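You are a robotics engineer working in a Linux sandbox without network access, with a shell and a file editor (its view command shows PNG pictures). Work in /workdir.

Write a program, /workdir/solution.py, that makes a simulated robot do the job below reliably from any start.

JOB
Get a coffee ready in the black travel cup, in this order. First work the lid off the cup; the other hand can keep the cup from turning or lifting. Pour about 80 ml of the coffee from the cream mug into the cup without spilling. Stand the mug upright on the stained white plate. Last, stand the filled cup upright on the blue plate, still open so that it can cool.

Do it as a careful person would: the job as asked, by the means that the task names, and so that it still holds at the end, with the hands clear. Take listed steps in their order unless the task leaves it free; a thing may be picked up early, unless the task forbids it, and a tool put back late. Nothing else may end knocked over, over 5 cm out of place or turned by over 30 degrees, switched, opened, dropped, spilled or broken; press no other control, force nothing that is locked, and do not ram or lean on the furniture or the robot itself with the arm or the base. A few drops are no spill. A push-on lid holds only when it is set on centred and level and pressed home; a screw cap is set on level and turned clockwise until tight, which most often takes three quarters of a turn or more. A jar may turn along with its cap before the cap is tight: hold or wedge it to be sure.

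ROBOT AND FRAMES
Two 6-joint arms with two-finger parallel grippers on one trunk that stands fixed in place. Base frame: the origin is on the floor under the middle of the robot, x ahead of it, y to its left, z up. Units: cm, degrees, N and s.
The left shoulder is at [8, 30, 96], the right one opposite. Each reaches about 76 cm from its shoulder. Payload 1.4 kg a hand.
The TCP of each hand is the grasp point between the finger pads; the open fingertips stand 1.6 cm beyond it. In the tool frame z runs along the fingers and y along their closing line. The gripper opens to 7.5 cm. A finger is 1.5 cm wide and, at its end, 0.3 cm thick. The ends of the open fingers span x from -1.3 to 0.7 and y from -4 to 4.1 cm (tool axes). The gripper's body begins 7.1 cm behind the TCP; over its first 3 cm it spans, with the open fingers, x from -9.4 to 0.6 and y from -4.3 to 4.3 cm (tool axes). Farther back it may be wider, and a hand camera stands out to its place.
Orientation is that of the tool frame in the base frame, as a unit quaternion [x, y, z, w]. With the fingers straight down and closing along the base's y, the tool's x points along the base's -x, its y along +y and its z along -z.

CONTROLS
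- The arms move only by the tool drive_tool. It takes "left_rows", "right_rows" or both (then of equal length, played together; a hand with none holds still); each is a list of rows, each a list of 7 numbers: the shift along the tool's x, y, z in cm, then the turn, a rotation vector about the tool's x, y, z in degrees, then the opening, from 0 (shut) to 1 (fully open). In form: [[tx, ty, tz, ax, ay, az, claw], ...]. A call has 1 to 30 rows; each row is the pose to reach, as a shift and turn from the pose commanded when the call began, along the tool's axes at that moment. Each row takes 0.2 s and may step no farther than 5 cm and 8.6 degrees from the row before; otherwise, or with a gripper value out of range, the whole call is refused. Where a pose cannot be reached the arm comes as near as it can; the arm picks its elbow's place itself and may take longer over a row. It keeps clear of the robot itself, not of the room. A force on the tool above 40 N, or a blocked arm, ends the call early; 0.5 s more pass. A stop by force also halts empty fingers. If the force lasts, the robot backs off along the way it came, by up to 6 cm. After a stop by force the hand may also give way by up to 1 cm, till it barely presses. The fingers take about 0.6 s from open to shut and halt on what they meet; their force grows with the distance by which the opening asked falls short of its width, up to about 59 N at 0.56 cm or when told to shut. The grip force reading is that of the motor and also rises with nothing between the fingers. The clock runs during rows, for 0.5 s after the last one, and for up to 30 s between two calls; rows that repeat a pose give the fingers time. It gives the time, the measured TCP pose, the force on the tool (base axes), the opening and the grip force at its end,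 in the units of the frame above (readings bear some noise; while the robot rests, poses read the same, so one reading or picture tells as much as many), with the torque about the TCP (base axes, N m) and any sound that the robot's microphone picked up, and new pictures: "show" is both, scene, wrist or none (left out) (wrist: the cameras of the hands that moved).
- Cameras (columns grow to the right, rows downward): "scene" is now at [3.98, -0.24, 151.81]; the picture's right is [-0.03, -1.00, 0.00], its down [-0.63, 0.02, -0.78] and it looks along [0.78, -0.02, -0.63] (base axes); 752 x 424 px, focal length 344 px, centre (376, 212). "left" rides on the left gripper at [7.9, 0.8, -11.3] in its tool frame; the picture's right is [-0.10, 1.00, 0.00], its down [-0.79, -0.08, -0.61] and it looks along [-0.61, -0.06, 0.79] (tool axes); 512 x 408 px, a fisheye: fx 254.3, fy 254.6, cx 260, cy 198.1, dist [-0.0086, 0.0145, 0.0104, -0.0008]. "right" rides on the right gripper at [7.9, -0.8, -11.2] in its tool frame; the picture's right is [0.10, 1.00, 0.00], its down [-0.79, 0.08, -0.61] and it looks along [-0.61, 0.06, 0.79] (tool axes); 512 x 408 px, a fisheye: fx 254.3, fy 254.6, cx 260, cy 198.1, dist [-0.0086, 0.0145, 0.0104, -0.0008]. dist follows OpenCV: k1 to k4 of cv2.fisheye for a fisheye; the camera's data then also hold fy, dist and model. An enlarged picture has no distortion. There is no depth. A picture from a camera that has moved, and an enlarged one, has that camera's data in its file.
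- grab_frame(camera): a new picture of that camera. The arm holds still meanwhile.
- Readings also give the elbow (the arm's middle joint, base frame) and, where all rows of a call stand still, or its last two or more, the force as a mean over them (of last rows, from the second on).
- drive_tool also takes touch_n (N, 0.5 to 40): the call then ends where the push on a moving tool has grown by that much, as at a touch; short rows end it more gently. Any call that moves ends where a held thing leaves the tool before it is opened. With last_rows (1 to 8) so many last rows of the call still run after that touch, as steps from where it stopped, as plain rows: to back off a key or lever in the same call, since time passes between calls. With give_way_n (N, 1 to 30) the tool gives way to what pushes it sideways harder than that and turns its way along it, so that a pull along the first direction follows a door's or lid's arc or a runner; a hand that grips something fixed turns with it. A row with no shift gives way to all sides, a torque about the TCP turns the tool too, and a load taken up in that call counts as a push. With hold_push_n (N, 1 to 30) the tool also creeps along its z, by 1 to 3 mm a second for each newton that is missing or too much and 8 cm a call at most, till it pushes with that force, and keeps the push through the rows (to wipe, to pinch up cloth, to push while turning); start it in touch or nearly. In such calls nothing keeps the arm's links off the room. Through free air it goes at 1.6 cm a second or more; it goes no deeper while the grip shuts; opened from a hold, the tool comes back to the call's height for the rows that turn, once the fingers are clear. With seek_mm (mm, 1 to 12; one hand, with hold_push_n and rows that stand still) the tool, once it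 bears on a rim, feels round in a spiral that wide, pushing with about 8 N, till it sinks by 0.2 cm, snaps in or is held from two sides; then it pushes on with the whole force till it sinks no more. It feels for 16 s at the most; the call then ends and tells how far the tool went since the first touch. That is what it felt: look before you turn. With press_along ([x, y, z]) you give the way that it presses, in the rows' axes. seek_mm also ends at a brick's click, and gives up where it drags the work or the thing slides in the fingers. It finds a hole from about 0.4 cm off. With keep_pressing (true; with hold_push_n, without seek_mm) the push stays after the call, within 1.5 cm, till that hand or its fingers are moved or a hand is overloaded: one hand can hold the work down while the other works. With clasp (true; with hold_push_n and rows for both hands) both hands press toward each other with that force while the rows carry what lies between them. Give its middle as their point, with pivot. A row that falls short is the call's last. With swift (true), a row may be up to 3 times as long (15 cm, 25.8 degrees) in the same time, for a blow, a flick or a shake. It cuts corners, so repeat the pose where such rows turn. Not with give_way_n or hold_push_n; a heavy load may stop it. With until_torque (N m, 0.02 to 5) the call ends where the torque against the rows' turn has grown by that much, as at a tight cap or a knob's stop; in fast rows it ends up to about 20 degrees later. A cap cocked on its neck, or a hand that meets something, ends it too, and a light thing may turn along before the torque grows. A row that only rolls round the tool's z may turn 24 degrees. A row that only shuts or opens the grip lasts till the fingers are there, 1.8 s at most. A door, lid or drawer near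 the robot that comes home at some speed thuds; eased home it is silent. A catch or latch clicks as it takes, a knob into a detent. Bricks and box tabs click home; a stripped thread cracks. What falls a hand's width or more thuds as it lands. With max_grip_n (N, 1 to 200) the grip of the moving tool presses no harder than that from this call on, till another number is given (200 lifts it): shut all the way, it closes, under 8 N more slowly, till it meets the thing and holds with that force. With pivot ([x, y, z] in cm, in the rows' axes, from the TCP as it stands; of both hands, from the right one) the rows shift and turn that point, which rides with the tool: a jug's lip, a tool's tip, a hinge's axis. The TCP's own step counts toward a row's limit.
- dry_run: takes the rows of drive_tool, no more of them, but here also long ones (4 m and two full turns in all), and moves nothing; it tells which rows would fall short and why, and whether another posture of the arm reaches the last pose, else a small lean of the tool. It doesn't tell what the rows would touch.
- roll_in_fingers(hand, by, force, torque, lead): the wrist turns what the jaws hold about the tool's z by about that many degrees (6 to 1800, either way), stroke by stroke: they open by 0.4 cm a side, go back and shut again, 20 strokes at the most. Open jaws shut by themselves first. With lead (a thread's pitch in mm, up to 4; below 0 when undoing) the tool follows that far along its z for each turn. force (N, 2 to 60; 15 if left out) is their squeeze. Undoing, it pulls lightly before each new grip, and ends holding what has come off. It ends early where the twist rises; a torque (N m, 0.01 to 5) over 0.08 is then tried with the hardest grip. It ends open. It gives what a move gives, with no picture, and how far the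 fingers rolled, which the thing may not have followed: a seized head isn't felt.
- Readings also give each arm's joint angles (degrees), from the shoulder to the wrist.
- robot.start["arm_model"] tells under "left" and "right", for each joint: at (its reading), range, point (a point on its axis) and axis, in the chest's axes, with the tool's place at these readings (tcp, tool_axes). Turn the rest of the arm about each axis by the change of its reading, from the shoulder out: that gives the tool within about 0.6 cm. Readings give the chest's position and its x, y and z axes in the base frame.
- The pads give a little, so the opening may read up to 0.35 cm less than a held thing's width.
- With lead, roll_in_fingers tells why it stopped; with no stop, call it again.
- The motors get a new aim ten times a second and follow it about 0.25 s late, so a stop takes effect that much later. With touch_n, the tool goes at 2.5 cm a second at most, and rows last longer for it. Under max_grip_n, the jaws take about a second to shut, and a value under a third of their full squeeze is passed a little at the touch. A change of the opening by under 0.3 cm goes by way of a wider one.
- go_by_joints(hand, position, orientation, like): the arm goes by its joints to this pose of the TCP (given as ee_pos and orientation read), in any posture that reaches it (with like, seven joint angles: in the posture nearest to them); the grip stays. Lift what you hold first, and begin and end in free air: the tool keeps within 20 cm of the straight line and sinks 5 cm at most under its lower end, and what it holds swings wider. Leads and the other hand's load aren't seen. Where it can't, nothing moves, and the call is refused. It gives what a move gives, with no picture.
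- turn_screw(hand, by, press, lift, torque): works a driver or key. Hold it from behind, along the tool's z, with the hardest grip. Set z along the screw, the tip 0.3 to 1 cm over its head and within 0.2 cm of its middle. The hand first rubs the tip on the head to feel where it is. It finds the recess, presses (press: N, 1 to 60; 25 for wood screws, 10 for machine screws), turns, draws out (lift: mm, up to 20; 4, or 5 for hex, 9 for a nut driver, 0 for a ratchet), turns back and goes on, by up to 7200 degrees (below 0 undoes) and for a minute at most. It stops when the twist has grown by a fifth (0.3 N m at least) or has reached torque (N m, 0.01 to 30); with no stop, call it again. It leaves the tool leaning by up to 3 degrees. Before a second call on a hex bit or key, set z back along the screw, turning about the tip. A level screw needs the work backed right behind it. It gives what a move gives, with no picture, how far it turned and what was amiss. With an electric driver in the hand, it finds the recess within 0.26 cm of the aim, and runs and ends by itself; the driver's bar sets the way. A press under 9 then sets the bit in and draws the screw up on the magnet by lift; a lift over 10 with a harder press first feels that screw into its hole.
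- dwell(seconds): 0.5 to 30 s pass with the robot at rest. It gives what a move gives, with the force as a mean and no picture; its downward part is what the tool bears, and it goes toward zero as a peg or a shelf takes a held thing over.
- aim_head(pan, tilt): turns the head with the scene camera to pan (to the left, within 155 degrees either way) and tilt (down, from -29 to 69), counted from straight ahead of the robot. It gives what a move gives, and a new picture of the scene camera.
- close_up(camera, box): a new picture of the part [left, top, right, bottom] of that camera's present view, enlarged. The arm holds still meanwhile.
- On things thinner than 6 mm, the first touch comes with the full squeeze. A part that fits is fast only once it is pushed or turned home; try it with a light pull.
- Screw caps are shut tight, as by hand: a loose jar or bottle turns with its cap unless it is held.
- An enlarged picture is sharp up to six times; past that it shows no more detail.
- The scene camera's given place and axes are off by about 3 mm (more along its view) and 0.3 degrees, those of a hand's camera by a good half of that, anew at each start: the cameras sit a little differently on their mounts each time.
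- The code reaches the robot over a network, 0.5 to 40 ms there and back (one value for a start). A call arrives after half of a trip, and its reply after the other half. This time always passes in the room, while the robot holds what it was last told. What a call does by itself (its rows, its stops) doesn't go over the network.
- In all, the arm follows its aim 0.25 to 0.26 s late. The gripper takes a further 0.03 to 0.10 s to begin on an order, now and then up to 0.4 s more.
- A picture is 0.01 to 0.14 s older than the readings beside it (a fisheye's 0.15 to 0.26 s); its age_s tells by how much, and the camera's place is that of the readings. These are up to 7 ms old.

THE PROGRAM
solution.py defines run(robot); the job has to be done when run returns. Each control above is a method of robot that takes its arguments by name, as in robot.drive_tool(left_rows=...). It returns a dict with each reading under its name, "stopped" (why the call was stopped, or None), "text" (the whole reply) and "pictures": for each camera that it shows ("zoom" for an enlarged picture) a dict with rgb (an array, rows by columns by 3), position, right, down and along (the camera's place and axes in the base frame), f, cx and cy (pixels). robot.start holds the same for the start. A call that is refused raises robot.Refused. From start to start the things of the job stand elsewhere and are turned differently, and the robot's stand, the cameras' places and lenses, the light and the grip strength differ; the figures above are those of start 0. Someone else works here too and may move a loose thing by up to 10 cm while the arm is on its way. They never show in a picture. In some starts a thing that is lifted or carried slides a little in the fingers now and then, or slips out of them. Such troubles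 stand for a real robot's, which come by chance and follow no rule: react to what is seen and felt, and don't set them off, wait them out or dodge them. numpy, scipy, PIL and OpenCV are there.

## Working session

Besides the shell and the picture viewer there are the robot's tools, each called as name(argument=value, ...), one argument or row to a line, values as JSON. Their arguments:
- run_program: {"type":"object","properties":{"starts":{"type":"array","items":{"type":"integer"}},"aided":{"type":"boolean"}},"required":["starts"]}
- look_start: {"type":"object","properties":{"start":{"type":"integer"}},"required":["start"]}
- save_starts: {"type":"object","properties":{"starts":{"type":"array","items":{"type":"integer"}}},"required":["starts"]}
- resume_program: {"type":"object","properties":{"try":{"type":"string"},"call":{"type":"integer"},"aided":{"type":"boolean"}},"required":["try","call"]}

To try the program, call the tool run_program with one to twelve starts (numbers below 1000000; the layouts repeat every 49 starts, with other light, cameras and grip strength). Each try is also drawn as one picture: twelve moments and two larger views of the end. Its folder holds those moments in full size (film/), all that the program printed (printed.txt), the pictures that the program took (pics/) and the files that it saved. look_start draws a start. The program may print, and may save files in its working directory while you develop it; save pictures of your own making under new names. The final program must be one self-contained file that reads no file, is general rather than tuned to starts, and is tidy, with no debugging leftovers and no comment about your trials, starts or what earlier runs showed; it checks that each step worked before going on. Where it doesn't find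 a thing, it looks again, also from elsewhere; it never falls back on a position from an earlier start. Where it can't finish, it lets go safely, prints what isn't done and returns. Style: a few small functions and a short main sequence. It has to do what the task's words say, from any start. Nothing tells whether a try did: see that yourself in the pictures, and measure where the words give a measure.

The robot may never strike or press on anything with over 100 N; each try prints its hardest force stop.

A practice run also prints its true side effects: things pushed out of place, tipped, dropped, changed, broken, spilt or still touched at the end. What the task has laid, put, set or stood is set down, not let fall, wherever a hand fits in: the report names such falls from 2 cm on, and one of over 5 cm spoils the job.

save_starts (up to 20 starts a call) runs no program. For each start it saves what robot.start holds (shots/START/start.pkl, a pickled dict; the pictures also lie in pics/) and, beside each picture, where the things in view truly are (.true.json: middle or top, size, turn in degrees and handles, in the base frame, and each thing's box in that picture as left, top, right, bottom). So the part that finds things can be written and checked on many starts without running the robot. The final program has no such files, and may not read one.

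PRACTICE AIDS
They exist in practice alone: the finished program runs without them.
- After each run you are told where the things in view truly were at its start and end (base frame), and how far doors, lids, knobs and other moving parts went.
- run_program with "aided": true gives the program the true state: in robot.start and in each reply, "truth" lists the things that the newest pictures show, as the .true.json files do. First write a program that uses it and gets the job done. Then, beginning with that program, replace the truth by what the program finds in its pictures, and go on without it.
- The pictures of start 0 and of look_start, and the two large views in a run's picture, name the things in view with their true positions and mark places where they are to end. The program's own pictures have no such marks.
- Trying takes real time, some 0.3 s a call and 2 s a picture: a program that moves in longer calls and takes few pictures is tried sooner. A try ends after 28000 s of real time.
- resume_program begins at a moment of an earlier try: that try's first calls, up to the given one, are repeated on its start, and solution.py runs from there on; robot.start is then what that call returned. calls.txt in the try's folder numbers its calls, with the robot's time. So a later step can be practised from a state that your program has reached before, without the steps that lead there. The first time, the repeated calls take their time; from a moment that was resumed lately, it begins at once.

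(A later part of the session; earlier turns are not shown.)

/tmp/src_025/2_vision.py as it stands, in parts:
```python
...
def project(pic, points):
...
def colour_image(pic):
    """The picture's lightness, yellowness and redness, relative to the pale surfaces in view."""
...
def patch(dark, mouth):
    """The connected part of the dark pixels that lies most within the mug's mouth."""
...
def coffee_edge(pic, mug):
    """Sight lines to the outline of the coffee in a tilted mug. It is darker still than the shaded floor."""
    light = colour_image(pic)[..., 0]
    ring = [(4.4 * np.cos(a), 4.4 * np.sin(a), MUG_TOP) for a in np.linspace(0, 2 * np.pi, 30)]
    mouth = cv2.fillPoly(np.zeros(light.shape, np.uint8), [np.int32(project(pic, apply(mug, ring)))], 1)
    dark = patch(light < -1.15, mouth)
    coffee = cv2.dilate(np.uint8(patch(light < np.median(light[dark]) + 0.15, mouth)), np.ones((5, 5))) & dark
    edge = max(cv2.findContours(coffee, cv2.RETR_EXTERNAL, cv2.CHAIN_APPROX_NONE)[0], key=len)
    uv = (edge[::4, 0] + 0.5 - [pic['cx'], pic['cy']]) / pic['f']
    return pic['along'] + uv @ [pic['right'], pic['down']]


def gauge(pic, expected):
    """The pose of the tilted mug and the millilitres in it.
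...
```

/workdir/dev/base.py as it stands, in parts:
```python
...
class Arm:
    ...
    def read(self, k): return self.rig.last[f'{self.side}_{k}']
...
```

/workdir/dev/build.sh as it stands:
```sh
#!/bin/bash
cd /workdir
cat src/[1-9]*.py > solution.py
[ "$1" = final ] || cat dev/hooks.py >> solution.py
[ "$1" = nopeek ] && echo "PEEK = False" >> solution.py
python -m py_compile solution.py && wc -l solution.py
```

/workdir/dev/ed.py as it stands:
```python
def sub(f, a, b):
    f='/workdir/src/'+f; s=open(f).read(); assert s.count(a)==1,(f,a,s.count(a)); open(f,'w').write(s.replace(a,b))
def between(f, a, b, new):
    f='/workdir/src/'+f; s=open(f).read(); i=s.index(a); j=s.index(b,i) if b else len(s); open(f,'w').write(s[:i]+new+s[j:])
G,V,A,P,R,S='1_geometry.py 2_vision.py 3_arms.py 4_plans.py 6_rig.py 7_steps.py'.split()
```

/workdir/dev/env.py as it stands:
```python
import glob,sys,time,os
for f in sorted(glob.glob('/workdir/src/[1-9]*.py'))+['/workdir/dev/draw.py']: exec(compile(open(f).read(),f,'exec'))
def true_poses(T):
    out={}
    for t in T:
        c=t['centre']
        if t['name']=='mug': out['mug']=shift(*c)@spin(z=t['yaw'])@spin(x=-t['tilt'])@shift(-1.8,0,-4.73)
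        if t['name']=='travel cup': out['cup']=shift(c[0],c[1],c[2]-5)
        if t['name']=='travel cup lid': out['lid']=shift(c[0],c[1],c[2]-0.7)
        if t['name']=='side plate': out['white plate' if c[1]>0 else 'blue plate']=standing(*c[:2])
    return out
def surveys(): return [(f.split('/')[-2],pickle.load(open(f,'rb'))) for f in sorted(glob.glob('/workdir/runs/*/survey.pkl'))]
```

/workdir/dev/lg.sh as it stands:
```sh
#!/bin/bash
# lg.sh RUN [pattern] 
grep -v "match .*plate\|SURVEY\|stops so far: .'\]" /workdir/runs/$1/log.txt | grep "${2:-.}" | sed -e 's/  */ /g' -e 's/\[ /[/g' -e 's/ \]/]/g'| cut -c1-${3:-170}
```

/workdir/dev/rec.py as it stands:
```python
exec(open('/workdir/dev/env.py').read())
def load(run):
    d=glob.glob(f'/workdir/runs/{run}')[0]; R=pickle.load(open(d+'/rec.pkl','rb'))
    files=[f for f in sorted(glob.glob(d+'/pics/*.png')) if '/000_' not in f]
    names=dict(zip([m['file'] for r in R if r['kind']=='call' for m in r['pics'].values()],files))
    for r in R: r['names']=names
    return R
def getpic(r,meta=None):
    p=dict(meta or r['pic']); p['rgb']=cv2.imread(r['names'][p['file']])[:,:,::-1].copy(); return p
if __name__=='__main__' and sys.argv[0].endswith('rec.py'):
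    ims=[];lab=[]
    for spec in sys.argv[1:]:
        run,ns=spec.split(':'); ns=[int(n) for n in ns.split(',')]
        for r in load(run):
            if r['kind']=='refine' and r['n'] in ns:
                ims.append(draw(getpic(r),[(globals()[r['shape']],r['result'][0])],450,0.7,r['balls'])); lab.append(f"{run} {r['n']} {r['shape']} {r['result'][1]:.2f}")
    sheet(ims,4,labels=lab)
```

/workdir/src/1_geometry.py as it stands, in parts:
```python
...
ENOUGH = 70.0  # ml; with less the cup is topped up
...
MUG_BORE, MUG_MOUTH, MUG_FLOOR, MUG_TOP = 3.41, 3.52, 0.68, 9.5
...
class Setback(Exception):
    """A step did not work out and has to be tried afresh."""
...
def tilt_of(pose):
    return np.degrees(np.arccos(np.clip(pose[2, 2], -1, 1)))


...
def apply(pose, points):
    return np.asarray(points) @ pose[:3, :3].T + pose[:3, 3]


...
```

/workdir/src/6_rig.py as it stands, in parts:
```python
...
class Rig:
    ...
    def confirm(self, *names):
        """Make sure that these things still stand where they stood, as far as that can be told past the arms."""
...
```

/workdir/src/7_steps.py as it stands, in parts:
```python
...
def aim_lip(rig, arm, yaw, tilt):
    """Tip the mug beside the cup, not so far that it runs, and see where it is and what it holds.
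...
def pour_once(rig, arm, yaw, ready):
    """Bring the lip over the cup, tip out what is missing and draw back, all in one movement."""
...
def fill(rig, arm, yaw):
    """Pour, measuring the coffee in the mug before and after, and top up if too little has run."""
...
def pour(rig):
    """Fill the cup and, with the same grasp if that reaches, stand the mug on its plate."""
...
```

run_program(
  starts=[14,1,2,3,4,6,9,11,12,15],
  aided=true,
)

```text
start 14: the program ran to its end; ended at 391 s after 241 calls; force stops 0; side effects: none; picture: runs/028_start14/film.png
truly, at the start (base frame, cm): travel cup middle [60.1, -8.9, 96.4], turned 143.0 degrees; mug middle [73.3, 7.8, 96.1], turned 159.0 degrees; side plate middle [62.0, 30.9, 92.4], turned -65.0 degrees; side plate middle [65.2, -37.1, 92.4], turned 68.0 degrees; travel cup lid middle [60.1, -8.9, 101.0], turned 143.0 degrees; utensil drawer middle [72.6, 26.5, 75.9], slid to 0.0 (shut 0.0, open 38.0); coffee drawer middle [72.6, -38.5, 75.9], slid to 0.0 (shut 0.0, open 38.0); coffee pod middle [81.5, 35.5, 93.6], turned -90.0 degrees
truly, at the end (base frame, cm): travel cup middle [65.4, -36.9, 97.0], turned 147.0 degrees; mug middle [60.4, 32.3, 96.8], turned 151.0 degrees; side plate middle [62.0, 30.9, 92.4], turned -65.0 degrees; side plate middle [65.2, -37.1, 92.4], turned 68.0 degrees; travel cup lid middle [58.2, 49.6, 92.1], turned -173.0 degrees
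truly, parts that move: utensil drawer slides from 0 (shut) to 380 (open) mm: 0 at the start, 0 to 0 on the way, 0 at the end; coffee drawer slides from 0 (shut) to 380 (open) mm: 0 at the start, 0 to 0 on the way, 0 at the end
About 77 ml poured.

start 1: the program ran to its end; ended at 433 s after 269 calls; force stops 0; side effects: none; picture: runs/028_start1/film.png
truly, at the start (base frame, cm): travel cup middle [62.2, -15.1, 96.4], turned 100.0 degrees; mug middle [52.9, 8.5, 96.1], turned 81.0 degrees; side plate middle [49.7, 32.8, 92.4], turned 5.0 degrees; side plate middle [46.8, -42.7, 92.4], turned -45.0 degrees; utensil drawer middle [57.6, 21.5, 75.9], slid to 0.0 (shut 0.0, open 38.0); coffee drawer middle [57.6, -43.5, 75.9], slid to 0.0 (shut 0.0, open 38.0); travel cup lid middle [62.2, -15.1, 101.0], turned 100.0 degrees; coffee pod middle [66.5, 30.5, 93.6], turned -90.0 degrees; pod jar middle [69.0, 49.0, 97.5], turned -28.0 degrees; coffee pod middle [74.0, 30.5, 93.6], turned -50.0 degrees; food can middle [73.0, 39.0, 96.8], turned -90.0 degrees
truly, at the end (base frame, cm): travel cup middle [48.0, -41.0, 97.0], turned 101.0 degrees; mug middle [48.8, 34.1, 96.8], turned 151.0 degrees; side plate middle [49.7, 32.8, 92.4], turned 5.0 degrees; side plate middle [46.8, -42.7, 92.4], turned -45.0 degrees
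truly, parts that move: utensil drawer slides from 0 (shut) to 380 (open) mm: 0 at the start, 0 to 0 on the way, 0 at the end; coffee drawer slides from 0 (shut) to 380 (open) mm: 0 at the start, 0 to 0 on the way, 0 at the end
Setback: stopped in row 8 (right hand): the held thing left the tool; the commanded pose is now the measured one.
About 80 ml poured.

start 2: the program ran to its end; ended at 385 s after 223 calls; force stops 0; side effects: none; picture: runs/028_start2/film.png
truly, at the start (base frame, cm): travel cup middle [60.2, -2.3, 96.4], turned 10.0 degrees; mug middle [38.6, 21.2, 96.1], turned 36.0 degrees; side plate middle [42.3, 45.9, 92.4], turned -171.0 degrees; side plate middle [42.3, -28.2, 92.4], turned -117.0 degrees; utensil drawer middle [52.6, 36.5, 75.9], slid to 0.0 (shut 0.0, open 38.0); coffee pod middle [61.5, 45.5, 93.6], turned -90.0 degrees; dish brush middle [63.5, -48.5, 93.4], turned -90.0 degrees; coffee pod middle [69.0, 45.5, 93.6], turned -50.0 degrees; coffee drawer middle [52.6, -28.5, 75.9], slid to 0.0 (shut 0.0, open 38.0); travel cup lid middle [60.2, -2.3, 101.0], turned 10.0 degrees; can lid middle [68.0, 54.0, 102.4], turned -90.0 degrees; cereal bowl middle [74.0, 34.0, 94.8], turned -90.0 degrees
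truly, at the end (base frame, cm): travel cup middle [43.2, -28.3, 97.0], turned 10.0 degrees; mug middle [41.1, 46.8, 96.8], turned 151.0 degrees; side plate middle [42.3, 45.9, 92.4], turned -171.0 degrees; side plate middle [42.3, -28.2, 92.4], turned -117.0 degrees; coffee pod middle [61.5, 45.5, 93.6], turned -90.0 degrees; dish brush middle [63.5, -48.5, 93.4], turned -90.0 degrees; pod jar lid middle [64.0, 64.0, 102.8], turned -28.0 degrees; utensil drawer middle [52.6, 36.5, 75.9], slid to 0.0 (shut 0.0, open 38.0); can lid middle [68.0, 54.0, 102.4], turned -90.0 degrees; pod jar middle [64.0, 64.0, 97.5], turned -28.0 degrees
truly, parts that move: utensil drawer slides from 0 (shut) to 380 (open) mm: 0 at the start, 0 to 0 on the way, 0 at the end; coffee drawer slides from 0 (shut) to 380 (open) mm: 0 at the start, 0 to 0 on the way, 0 at the end
About 82 ml poured.

start 3: the program ran to its end; ended at 372 s after 222 calls; force stops 0; side effects: none; picture: runs/028_start3/film.png
truly, at the start (base frame, cm): travel cup middle [63.9, -13.4, 96.4], turned 16.0 degrees; mug middle [48.9, 7.3, 96.1], turned -129.0 degrees; side plate middle [48.9, 34.5, 92.4], turned 90.0 degrees; side plate middle [44.7, -35.8, 92.4], turned 94.0 degrees; coffee pod middle [66.5, 30.5, 93.6], turned -90.0 degrees; utensil drawer middle [57.6, 21.5, 75.9], slid to 0.0 (shut 0.0, open 38.0); pod jar lid middle [69.0, 49.0, 102.8], turned -28.0 degrees; can lid middle [73.0, 39.0, 102.4], turned -90.0 degrees; pod jar middle [69.0, 49.0, 97.5], turned -28.0 degrees; coffee drawer middle [57.6, -43.5, 75.9], slid to 0.0 (shut 0.0, open 38.0); food can middle [73.0, 39.0, 96.8], turned -90.0 degrees; coffee pod middle [74.0, 30.5, 93.6], turned -50.0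 degrees
truly, at the end (base frame, cm): travel cup middle [45.3, -35.3, 97.0], turned 28.0 degrees; mug middle [48.0, 33.9, 96.8], turned -169.0 degrees; side plate middle [48.9, 34.5, 92.4], turned 90.0 degrees; side plate middle [44.7, -35.8, 92.4], turned 94.0 degrees; pod jar lid middle [69.0, 49.0, 102.8], turned -28.0 degrees
truly, parts that move: utensil drawer slides from 0 (shut) to 380 (open) mm: 0 at the start, 0 to 0 on the way, 0 at the end; coffee drawer slides from 0 (shut) to 380 (open) mm: 0 at the start, 0 to 0 on the way, 0 at the end
About 81 ml poured.

start 4: the program ran to its end; ended at 395 s after 230 calls; force stops 0; side effects: none; picture: runs/028_start4/film.png
truly, at the start (base frame, cm): travel cup middle [55.9, -7.7, 96.4], turned 83.0 degrees; mug middle [51.0, 8.3, 96.1], turned -5.0 degrees; side plate middle [49.4, 34.5, 92.4], turned -97.0 degrees; side plate middle [53.2, -31.7, 92.4], turned 2.0 degrees; coffee drawer middle [57.6, -33.5, 75.9], slid to 0.0 (shut 0.0, open 38.0); utensil drawer middle [57.6, 31.5, 75.9], slid to 0.0 (shut 0.0, open 38.0); travel cup lid middle [55.9, -7.7, 101.0], turned 83.0 degrees; coffee pod middle [66.5, 40.5, 93.6], turned -90.0 degrees
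truly, at the end (base frame, cm): travel cup middle [53.8, -31.2, 97.0], turned 94.0 degrees; mug middle [48.8, 36.3, 96.8], turned 129.0 degrees; side plate middle [49.4, 34.5, 92.4], turned -97.0 degrees; side plate middle [53.2, -31.7, 92.4], turned 2.0 degrees; travel cup lid middle [42.4, -17.7, 92.1], turned 124.0 degrees
truly, parts that move: coffee drawer slides from 0 (shut) to 380 (open) mm: 0 at the start, 0 to 0 on the way, 0 at the end; utensil drawer slides from 0 (shut) to 380 (open) mm: 0 at the start, 0 to 0 on the way, 0 at the end
About 81 ml poured.

start 6: the program ran to its end; ended at 371 s after 224 calls; force stops 0; side effects: none; picture: runs/028_start6/film.png
truly, at the start (base frame, cm): travel cup middle [62.7, 6.2, 96.4], turned -27.0 degrees; mug middle [45.7, 12.2, 96.1], turned -136.0 degrees; side plate middle [49.1, 38.4, 92.4], turned -176.0 degrees; side plate middle [51.7, -21.9, 92.4], turned -85.0 degrees; coffee drawer middle [57.6, -33.5, 75.9], slid to 0.0 (shut 0.0, open 38.0); utensil drawer middle [57.6, 31.5, 75.9], slid to 0.0 (shut 0.0, open 38.0); travel cup lid middle [62.7, 6.2, 101.0], turned -27.0 degrees; coffee pod middle [66.5, 40.5, 93.6], turned -90.0 degrees
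truly, at the end (base frame, cm): travel cup middle [51.7, -21.2, 97.0], turned -30.0 degrees; mug middle [48.5, 38.2, 96.8], turned 170.0 degrees; side plate middle [49.1, 38.4, 92.4], turned -176.0 degrees; side plate middle [51.7, -21.9, 92.4], turned -85.0 degrees; travel cup lid middle [43.3, 54.2, 92.1], turned 1.0 degrees; coffee pod middle [66.5, 40.5, 93.6], turned -90.0 degrees
truly, parts that move: coffee drawer slides from 0 (shut) to 380 (open) mm: 0 at the start, 0 to 0 on the way, 0 at the end; utensil drawer slides from 0 (shut) to 380 (open) mm: 0 at the start, 0 to 0 on the way, 0 at the end
About 84 ml poured.

start 9: the program ran to its end; ended at 563 s after 347 calls; force stops 0; side effects: none; picture: runs/028_start9/film.png
truly, at the start (base frame, cm): travel cup middle [59.5, 0.8, 96.4], turned -35.0 degrees; mug middle [42.0, 10.6, 96.1], turned 72.0 degrees; side plate middle [48.9, 34.2, 92.4], turned 105.0 degrees; side plate middle [44.7, -27.1, 92.4], turned -6.0 degrees; utensil drawer middle [57.6, 31.5, 75.9], slid to 0.0 (shut 0.0, open 38.0); coffee pod middle [66.5, 40.5, 93.6], turned -90.0 degrees; travel cup lid middle [59.5, 0.8, 101.0], turned -35.0 degrees
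truly, at the end (base frame, cm): travel cup middle [47.2, 1.5, 96.4], turned -24.0 degrees; mug middle [51.4, 12.8, 96.1], turned 150.0 degrees; side plate middle [48.9, 34.2, 92.4], turned 105.0 degrees; side plate middle [44.7, -27.1, 92.4], turned -6.0 degrees; travel cup lid middle [42.1, 10.9, 92.1], turned 28.0 degrees; utensil drawer middle [57.6, 31.5, 75.9], slid to 0.0 (shut 0.0, open 38.0); coffee pod middle [66.5, 40.5, 93.6], turned -90.0 degrees; cereal bowl middle [79.0, 29.0, 94.8], turned -90.0 degrees; coffee pod middle [74.0, 40.5, 93.6], turned -50.0 degrees; food can middle [73.0, 49.0, 96.8], turned -90.0 degrees; can lid middle [73.0, 49.0, 102.4], turned -90.0 degrees
truly, parts that move: utensil drawer slides from 0 (shut) to 380 (open) mm: 0 at the start, 0 to 0 on the way, 0 at the end; coffee drawer slides from 0 (shut) to 380 (open) mm: 0 at the start, 0 to 0 on the way, 0 at the end
Setback: the coffee in the mug cannot be made out.
Setback: the coffee in the mug cannot be made out.
Setback: the coffee in the mug cannot be made out.
Setback: the coffee in the mug cannot be made out.
Setback: the coffee in the mug cannot be made out.
About 0 ml poured. Not done: pour the coffee. Not done: stand the mug on the white plate. Not done: stand the cup on the blue plate.

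start 11: the program ran to its end; ended at 417 s after 235 calls; force stops 0; side effects: none; picture: runs/028_start11/film.png
truly, at the start (base frame, cm): travel cup middle [60.6, 8.4, 96.4], turned 162.0 degrees; mug middle [42.1, 10.2, 96.1], turned -70.0 degrees; side plate middle [46.5, 31.8, 92.4], turned 165.0 degrees; side plate middle [57.0, -24.8, 92.4], turned 132.0 degrees; coffee drawer middle [57.6, -33.5, 75.9], slid to 0.0 (shut 0.0, open 38.0); coffee pod middle [66.5, 40.5, 93.6], turned -90.0 degrees
truly, at the end (base frame, cm): travel cup middle [57.4, -24.9, 97.0], turned 163.0 degrees; mug middle [45.8, 32.4, 96.8], turned 168.0 degrees; side plate middle [46.5, 31.8, 92.4], turned 165.0 degrees; side plate middle [57.0, -24.8, 92.4], turned 132.0 degrees; travel cup lid middle [42.6, -16.6, 92.1], turned -172.0 degrees
truly, parts that move: coffee drawer slides from 0 (shut) to 380 (open) mm: 0 at the start, 0 to 0 on the way, 0 at the end; utensil drawer slides from 0 (shut) to 380 (open) mm: 0 at the start, 0 to 0 on the way, 0 at the end
Setback: the cup is no longer where it was.
About 81 ml poured.

start 12: the program ran to its end; ended at 334 s after 202 calls; force stops 0; side effects: none; picture: runs/028_start12/film.png
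truly, at the start (base frame, cm): travel cup middle [51.0, 2.2, 96.4], turned 46.0 degrees; mug middle [67.5, 14.0, 96.1], turned 65.0 degrees; side plate middle [58.0, 39.1, 92.4], turned -9.0 degrees; side plate middle [62.3, -19.9, 92.4], turned -84.0 degrees; coffee drawer middle [67.6, -33.5, 75.9], slid to 0.0 (shut 0.0, open 38.0); travel cup lid middle [51.0, 2.2, 101.0], turned 46.0 degrees; utensil drawer middle [67.6, 31.5, 75.9], slid to 0.0 (shut 0.0, open 38.0)
truly, at the end (base frame, cm): travel cup middle [62.4, -19.3, 97.0], turned 46.0 degrees; mug middle [56.2, 39.6, 96.8], turned 137.0 degrees; side plate middle [58.0, 39.1, 92.4], turned -9.0 degrees; side plate middle [62.3, -19.9, 92.4], turned -84.0 degrees; travel cup lid middle [52.8, 55.8, 92.1], turned 106.0 degrees
truly, parts that move: coffee drawer slides from 0 (shut) to 380 (open) mm: 0 at the start, 0 to 0 on the way, 0 at the end; utensil drawer slides from 0 (shut) to 380 (open) mm: 0 at the start, 0 to 0 on the way, 0 at the end
About 80 ml poured.

start 15: the program ran to its end; ended at 470 s after 282 calls; force stops 0; side effects: none; picture: runs/028_start15/film.png
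truly, at the start (base frame, cm): travel cup middle [59.2, 0.2, 96.4], turned 114.0 degrees; mug middle [42.1, 4.9, 96.1], turned -36.0 degrees; side plate middle [43.1, 26.8, 92.4], turned -91.0 degrees; side plate middle [50.3, -27.7, 92.4], turned 52.0 degrees; coffee pod middle [61.5, 35.5, 93.6], turned -90.0 degrees; utensil drawer middle [52.6, 26.5, 75.9], slid to 0.0 (shut 0.0, open 38.0); coffee pod middle [69.0, 35.5, 93.6], turned -50.0 degrees; can lid middle [68.0, 44.0, 102.4], turned -90.0 degrees; food can middle [68.0, 44.0, 96.8], turned -90.0 degrees; travel cup lid middle [59.2, 0.2, 101.0], turned 114.0 degrees; coffee drawer middle [52.6, -38.5, 75.9], slid to 0.0 (shut 0.0, open 38.0); pod jar lid middle [64.0, 54.0, 102.8], turned -28.0 degrees; pod jar middle [64.0, 54.0, 97.5], turned -28.0 degrees; dish brush middle [63.5, -58.5, 93.4], turned -90.0 degrees; cereal bowl middle [74.0, 24.0, 94.8], turned -90.0 degrees
truly, at the end (base frame, cm): travel cup middle [51.3, -28.4, 97.0], turned 128.0 degrees; mug middle [41.8, 27.3, 96.8], turned 137.0 degrees; side plate middle [43.1, 26.8, 92.4], turned -91.0 degrees; side plate middle [50.3, -27.7, 92.4], turned 52.0 degrees; pod jar lid middle [64.0, 54.0, 102.8], turned -28.0 degrees; coffee pod middle [61.5, 35.5, 93.6], turned -90.0 degrees; pod jar middle [64.0, 54.0, 97.5], turned -28.0 degrees; can lid middle [68.0, 44.0, 102.4], turned -90.0 degrees; dish brush middle [63.5, -58.5, 93.4], turned -90.0 degrees; travel cup lid middle [40.2, 8.8, 92.1], turned 163.0 degrees
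truly, parts that move: utensil drawer slides from 0 (shut) to 380 (open) mm: 0 at the start, 0 to 0 on the way, 0 at the end; coffee drawer slides from 0 (shut) to 380 (open) mm: 0 at the start, 0 to 0 on the way, 0 at the end
Setback: the coffee in the mug cannot be made out.
About 80 ml poured.
```

```bash
cd /workdir; rm -rf /tmp/src_028; cp -r src /tmp/src_028; dev/lg.sh 028_start9 "gauge\|stroke" 120; dev/lg.sh 028_start15 "gauge\|stroke" 120; dev/lg.sh 028_start11 "SETB" 120;  cat dev/g2.py
```

```text
[149] gauge ml 111.9 tilt 38 40.7 lip d [0.32 -0.34 0.07] turn [-2.6 -1.8 -0.] true tilt 40
[152] SETBACK in gauge the coffee in the mug cannot be made out shares [0.11, 0.75]
[195] gauge ml 110.0 tilt 38 39.9 lip d [0.03 -0.81 -0.16] turn [-1.9 -1.5 -0.] true tilt 39
[198] SETBACK in gauge the coffee in the mug cannot be made out shares [0.1, 0.75]
[242] gauge ml 109.0 tilt 38 39.2 lip d [0.12 -0.57 -0.] turn [-1.1 -1.5 -0.] true tilt 39
[245] SETBACK in gauge the coffee in the mug cannot be made out shares [0.1, 0.67]
[289] gauge ml 110.1 tilt 38 39.5 lip d [0.22 -0.55 0.01] turn [-1.5 -0.9 -0.] true tilt 39
[292] SETBACK in gauge the coffee in the mug cannot be made out shares [0.12, 0.75]
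[334] gauge ml 111.4 tilt 38 40.3 lip d [0.23 -0.64 -0.06] turn [-2.3 -2.1 -0.] true tilt 40
[337] SETBACK in gauge the coffee in the mug cannot be made out shares [0.13, 0.67]
[158] gauge ml 93.1 tilt 38 35.6 lip d [-0.75 -1.05 -0.64] turn [2.4 -1.6 0.] true tilt 35
[161] SETBACK in gauge the coffee in the mug cannot be made out shares [0.23, 0.79]
[203] gauge ml 109.6 tilt 38 37.5 lip d [-0.44 -0.64 -0.58] turn [0.5 1.6 0.] true tilt 37
[206] gauge ml 117.2 tilt 48 48.1 lip d [-0.24 -0.07 -0.2] turn [-0.1 -1.2 0.] true tilt 47
[209] gauge ml 112.8 tilt 52 52.2 lip d [-0.06 -0.15 -0.05] turn [-0.2 -0.5 0.] true tilt 51
[212] gauge ml 113.2 tilt 52 51.8 lip d [0.2 -0.04 -0.03] turn [0.2 0.6 0.] true tilt 51
[213] stroke [52. 113.2 80.] peak 83.5
[217] gauge ml 34.7 tilt 59 59.5 lip d [-0.49 -0.09 0.4] turn [-0.5 -0.5 0.] true tilt 58
[220] gauge ml 34.3 tilt 59 59.1 lip d [-0.33 -0.34 0.37] turn [-0.1 0.5 0.] true tilt 58
[223] gauge ml 32.1 tilt 59 60.3 lip d [-0.04 -0.2 0.58] turn [-1.3 0. 0.] true tilt 58
[226] gauge ml 33.4 tilt 59 58.7 lip d [-0.27 -0.27 0.37] turn [0.3 0.2 0.] true tilt 57
[13] SETBACK in confirm the cup is no longer where it was shares [0.85, 0.0]
exec(open('/workdir/dev/rec.py').read())
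ims=[];lab=[]
ring=lambda r,z:[(r*np.cos(a),r*np.sin(a),z) for a in np.linspace(0,6.283,30)]
for spec in sys.argv[1:]:
    run,ns=spec.split(':'); R=load(run)
    for n in map(int,ns.split(',')):
        c=[r for r in R if r['kind']=='call' and r['n']==n][0]; A=c['arms']['left']; E=A['goal']@inv(A['grasp']); p=getpic(c,c['pics']['zoom'])
        items=[p['position']+coffee_edge(p,E)]
        try:
            M,v=gauge(p,E); items+=[(MUG,M)]
        except Setback: M,v=E,0; items+=[apply(E,ring(5,9))]
        ims.append(draw(p,items,480,0.6)); lab.append(f"{run} {n} {v:.0f} {tilt_of(M):.0f}")
sheet(ims,3,labels=lab)
```

```bash
cd /workdir && python3 dev/g2.py 028_start9:149,152,198 028_start15:161,209,217; cat dev/g1.py; for s in 14 1 2 3 4 6 11 12; do echo -n "$s: "; grep gauge runs/028_start$s/log.txt | awk '{printf "%s@%s ", $4, $6}'; echo; done
```

```text
exec(open('/workdir/dev/rec.py').read())
ims=[];lab=[]
ring=lambda r,z:[(r*np.cos(a),r*np.sin(a),z) for a in np.linspace(0,6.283,70)]
for run in sys.argv[1:]:
    for r in load(run):
        if r['kind']=='call' and r['truth']: T=true_poses(r['truth']).get('mug')
        if r['kind']=='gauge':
            p=getpic(r); M,v=gauge(p,r['expected'])
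            print(run,r['n'],round(v,1),round(tilt_of(M),1),round(tilt_of(T)),(M-T)[:3,3])
            ims.append(draw(p,[apply(M,ring(MUG_MOUTH,9.4)),apply(M,ring(MUG_BORE,MUG_FLOOR))],450,0.6)); lab.append(f"{r['n']} {v:.0f}")
sheet(ims,4,labels=lab)
14: 102.3@38 124.8@48 119.0@52 116.2@52 42.4@59 45.1@59 
1: 117.6@38 120.0@48 117.2@52 114.7@52 119.5@52 42.8@59 41.9@59 38.8@59 37.7@59 
2: 116.2@38 118.0@48 116.2@52 117.6@52 35.7@59 34.6@59 
3: 92.9@38 116.2@48 117.2@52 116.7@52 37.3@59 36.0@59 34.9@59 33.5@59 
4: 129.9@38 120.0@48 120.2@52 120.7@52 40.2@59 38.8@59 38.0@59 36.5@59 
6: 91.3@38 121.1@48 125.2@52 122.8@52 39.5@59 39.1@59 37.6@59 
11: 93.9@38 117.6@48 122.7@52 117.1@52 37.0@59 36.5@59 
12: 105.0@38 117.2@48 116.2@52 114.7@52 36.0@59 33.9@59 
```

View /workdir/pics/m.png

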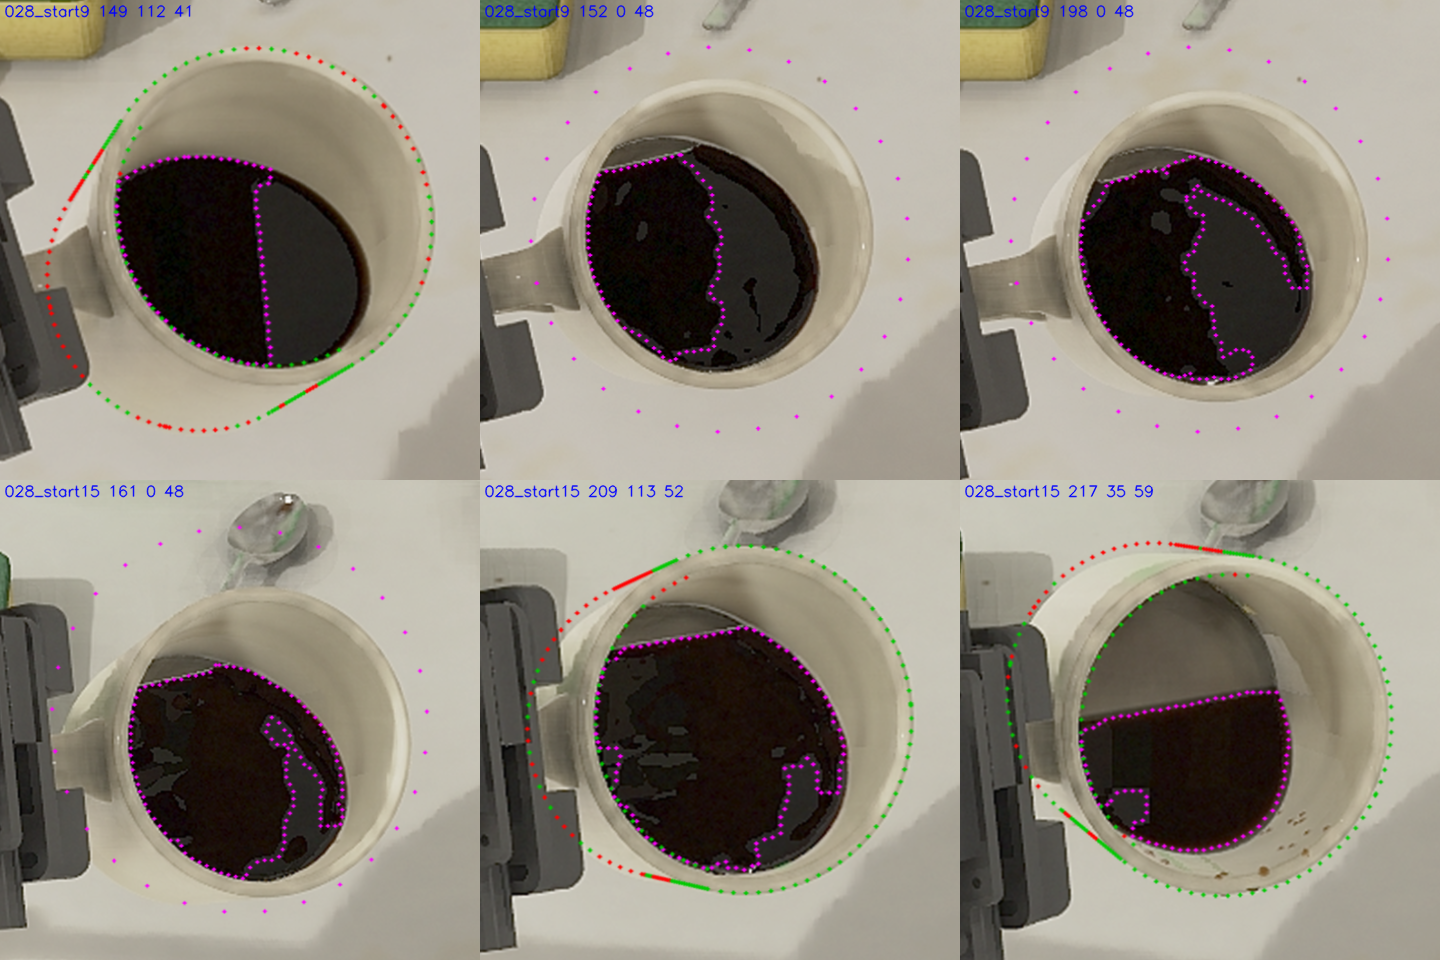

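```bash
cd /workdir && cat > dev/g4.py <<'E'
exec(open('/workdir/dev/rec.py').read())
def gauge_set():
    out=[]
    for d in sorted(glob.glob('/workdir/runs/0[2-9]*/rec.pkl')):
        run=d.split('/')[-2]
        if int(run[:3]) in (21,22,23,24,26,27): continue
        R=load(run); T=None
        for c in R:
            if c['kind']!='call': continue
            if c['truth']: T=true_poses(c['truth']).get('mug')
            A=c['arms']['left']
            if c['control']=='close_up' and A['weight']>2 and A['grasp'] is not None:
                E=A['goal']@inv(A['grasp']); p=c['pics']['zoom']
                if tilt_of(E)>30 and prev=='dwell': out.append((run,c['n'],getpic(c,p),E,T))
            prev=c['control']
    return out
if sys.argv[0].endswith('g4.py'):
    seen={}
    for run,n,p,E,T in gauge_set():
        if (run,round(tilt_of(E))) in seen or round(tilt_of(E)) not in (52,59): continue
        seen[run,round(tilt_of(E))]=1
        L=colour_image(p)[...,0]
        ring=[(3*np.cos(a),3*np.sin(a),MUG_TOP) for a in np.linspace(0,6.3,30)]
        m=cv2.fillPoly(np.zeros(L.shape,np.uint8),[np.int32(project(p,apply(E,ring)))],1)>0
        h=np.histogram(L[m],np.arange(-2,-0.49,0.05))[0]/m.sum()
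        print(f'{run:12s}{round(tilt_of(E))} |'+''.join(' .:*#'[int(np.digitize(v,[0.004,0.012,0.03,0.1]))] for v in h)+'|')
E
echo "               -2        -1.5      -1        -0.5"; python3 dev/g4.py
```

```text
               -2        -1.5      -1        -0.5
025_start0  52 |   ..  .*#.            . ::***|
025_start0  59 |        *#:......::::..**:**#*|
025_start10 52 |    ::.##.....                |
025_start10 59 |       ##::......:.*:. ...:::.|
025_start16 52 |  .:. .##.....                |
025_start16 59 |       #*::.....:::**:.   ....|
028_start1  52 |    .  .*#*...  ...   .....:.:|
028_start1  59 |        .#*::.::::*:*:...:::::|
028_start11 52 |  .#*:*#:. ..                 |
028_start11 59 |  .*:..#*:.......:**:. ...:..:|
028_start12 52 |  **:.:##.......:.   .........|
028_start12 59 |  :....##::..:::*****:....:*::|
028_start14 52 |       .*#. .          ..::***|
028_start14 59 |        :#.......:.::::*::**#*|
028_start15 52 |   :##:***    ................|
028_start15 59 |    #*:::........::***:  ..**:|
028_start2  52 |  ...  *#*......  .      ... .|
028_start2  59 |       *#*:.......:**: ....:*:|
028_start3  52 |  ... .##.. .. .....   . .....|
028_start3  59 |       ##:::..:::****:.  ..:::|
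028_start4  52 |  :.  *#*. ..                 |
028_start4  59 |       #*::....:.::*::  ...:..|
028_start6  52 |   *##..                      |
028_start6  59 |    ##::........::**::....::..|
```

```bash
cd /workdir && python3 - <<'E'
exec(open('dev/ed.py').read())
between(V,"    coffee = cv2.dilate(","    uv = (edge","""    coffee = patch(light < max(np.median(light[dark]) + 0.15, -1.4), mouth)
    coffee = cv2.dilate(np.uint8(coffee), np.ones((5, 5))) & dark
    cv2.fillConvexPoly(coffee, cv2.convexHull(cv2.findNonZero(coffee)), 1)
    edge = cv2.findContours(coffee, cv2.RETR_EXTERNAL, cv2.CHAIN_APPROX_NONE)[0][0]
""")
E
cat > dev/g5.py <<'E'
exec(open('/workdir/dev/g4.py').read())
last=None; ls=least_squares; F=[]
def least_squares(*a,**k):
    r=ls(*a,**k); F.append(r); return r
for run,n,p,E,T in gauge_set():
    if len(sys.argv)>1 and not any(run.startswith(a) for a in sys.argv[1:]): continue
    if run!=last: print('\n'+run,end=' '); last=run
    try: M,v=gauge(p,E); print(f'{v:.0f}@{tilt_of(T):.0f}{tilt_of(M)-tilt_of(T):+.0f}({100*np.median(abs(min(F[-4:],key=lambda r:r.cost).fun)):.0f})',end=' ')
    except Setback: print(f'FAIL{n}',end=' ')
E
time python3 dev/g5.py
```

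```text
025_start0 116@38+1(22) 123@47+0(13) 118@51+1(14) 120@52+0(12) 42@58+3(25) 41@57+2(18) 
025_start10 106@37-0(11) 121@48-0(12) 121@52-0(17) 121@52-0(14) 38@59+1(15) 34@59+2(15) 
025_start16 90@33+1(12) 89@34-0(16) 119@47+0(12) 122@52+0(12) 120@51+0(13) 43@59+0(14) 41@59+1(13) 
028_start1 118@38+0(14) 123@47+0(14) 118@52-0(14) 118@52-0(12) 123@52-0(13) 44@59+0(16) 43@58+1(10) 40@57+2(13) 39@57+1(13) 
028_start11 96@35+1(12) 122@48-1(12) 127@52+0(12) 120@53-1(11) 39@60+0(16) 39@59+1(14) 
028_start12 115@38-0(11) 121@48-1(11) 123@52-0(11) 120@52+1(11) 37@60+1(15) 35@59+1(13) 
028_start14 102@39+2(26) 124@46+1(14) 120@51+1(15) 118@51+1(14) 43@58+2(20) 46@56+2(18) 
028_start15 95@35+1(17) 123@48-0(14) 128@37-0(12) 122@47+0(16) 120@51-0(11) 120@51-0(13) 39@58+2(15) 38@58+1(17) 38@58+1(12) 38@57+1(14) 
028_start2 118@38-1(12) 123@49-1(11) 117@53-1(15) 119@53-0(12) 37@60+0(15) 36@59+1(14) 
028_start3 96@35+1(13) 120@47-0(13) 119@51-0(12) 120@52-0(12) 39@59+1(15) 38@59+1(14) 37@59+1(14) 36@58+3(13) 
028_start4 127@37+0(11) 123@49-1(14) 122@52-0(14) 127@52+0(11) 43@60-0(14) 42@59+1(13) 41@59+1(11) 40@59+1(10) 
028_start6 106@35+0(13) 121@48-1(11) 127@52-0(10) 126@53-1(15) 45@60+0(7) 41@59+1(13) 38@57+2(11) 
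028_start9 134@40-0(12) 121@48-1(13) 140@39-0(12) 123@48-1(12) 125@39-0(13) 123@48-1(13) 135@39-0(13) 123@48-1(10) 135@40-1(15) 119@47+0(15) 
real	0m11.476s
user	0m10.927s
sys	0m0.876s
```

```bash
cd /workdir && grep -h "confirm.*plate" runs/028*/log.txt | sed 's/.*confirm//' | tr -d "\n(),'" ; echo; grep -h " hang " runs/028*/log.txt | sed 's/.*\] \([0-9.]*\) \([0-9.]*\) read ([^,]*,[^,]*,\([^;]*\);.*tilt \([0-9]*\) foot \(.*\)/\3>\5d\1/' | tr '\n' ' '; echo; grep -h " sight " runs/028*/log.txt | awk '{print $5}' | sort -n | head -12 | tr '\n' ' '
python3 - <<'E'
exec(open('dev/ed.py').read())
between(S,"def fill(rig, arm, yaw):","def pour(rig):",'''def fill(rig, arm, yaw):
    """Pour, measuring the coffee in the mug before and after, and top up if too little has run."""
    aim_lip(rig, arm, yaw, 38)
    readings = [aim_lip(rig, arm, yaw, 48)[1]]
    for ready in 52, 59, 59, 59:
        rig.volumes.append(readings[0])
        for look in range(4):
            miss, volume = aim_lip(rig, arm, yaw, ready)
            readings.append(volume)
            rig.volumes[-1] = np.median(readings)
            if look and rig.poured >= ENOUGH:
                return
            if look and miss < 0.6:
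                break
        if miss > 1.5:
            raise Setback("the mug's lip does not come to rest where it should")
        rig.confirm('cup')
        pour_once(rig, arm, yaw, ready)
        readings = rig.volumes[-1:]


''')
E
dev/build.sh nopeek
```

```text
 white plate [0.98] [0.28] blue plate [0.97] [0.12] white plate [0.92] [0.31] blue plate [0.99] [0.12] white plate [0.94] [0.25] blue plate [0.97] [0.31] white plate [0.97] [0.26] blue plate [0.98] [0.2] white plate [0.97] [0.25] blue plate [0.83] [0.22] white plate [0.87] [0.23] blue plate [0.96] [0.15] white plate [0.97] [0.42] blue plate [0.97] [0.18] white plate [0.84] [0.23] blue plate [0.99] [0.15] white plate [0.85] [0.23] blue plate [0.97] [0.15]
2.1>1.9d0.9 2.5>2.0d1.1 3.1>2.6d1.3 3.3>2.8d2.2 4.9>3.5d2.6 2.3>1.7d2.2 2.3>1.5d0 3.4>2.6d6.8 3.3>2.5d7.3 6.4>5.7d1.2 1.8>1.8d1.2 2.0>1.7d2.9 3.2>2.8d1.4 3.3>3.1d6.6 4.9>4.8d1.2 0.9>0.4d0 2.0>1.8d6.3 2.1>1.7d1.7 2.0>1.6d2.8 2.9>2.0d2.9 2.8>2.2d7.0 5.3>3.7d8.1 2.2>1.5d9.3 2.2>1.4d9.4 2.3>1.3d7.6 3.2>2.2d4.6 2.0>2.0d1.2 1.9>1.8d0.9 3.3>3.2d2.3 3.4>3.5d6.5 5.2>5.7d6.2 2.2>1.9d1.7 2.3>1.1d0.3 3.2>2.0d0.7 3.1>2.5d1.0 5.1>4.9d4.7 2.1>1.9d0.1 2.2>1.4d0 3.3>2.4d0.6 3.6>2.8d1.1 5.2>4.4d0.4 2.1>2.0d0.5 1.9>2.1d1.1 3.3>3.6d0.7 3.3>3.5d0.4 5.2>4.9d0.4 2.2>1.9d0 2.2>1.7d0 3.4>1.7d7.3 3.0>1.3d7.9 6.1>4.5d2.9 2.3>2.3d5.8 2.2>2.2d1.7 3.3>3.2d1.7 2.6>2.6d1.4 2.3>2.3d1.5 3.3>2.2d7.7 2.5>2.3d2.0 2.0>1.7d1.5 3.4>3.1d1.9 2.4>2.2d1.8 2.2>1.9d2.3 3.3>3.1d2.3 2.4>2.1d2.1 2.2>1.9d2.1 3.5>3.2d2.3 
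0.57 0.59 0.6 0.63 0.63 0.63 0.63 0.64 0.65 0.66 0.66 0.66 1365 solution.py
```

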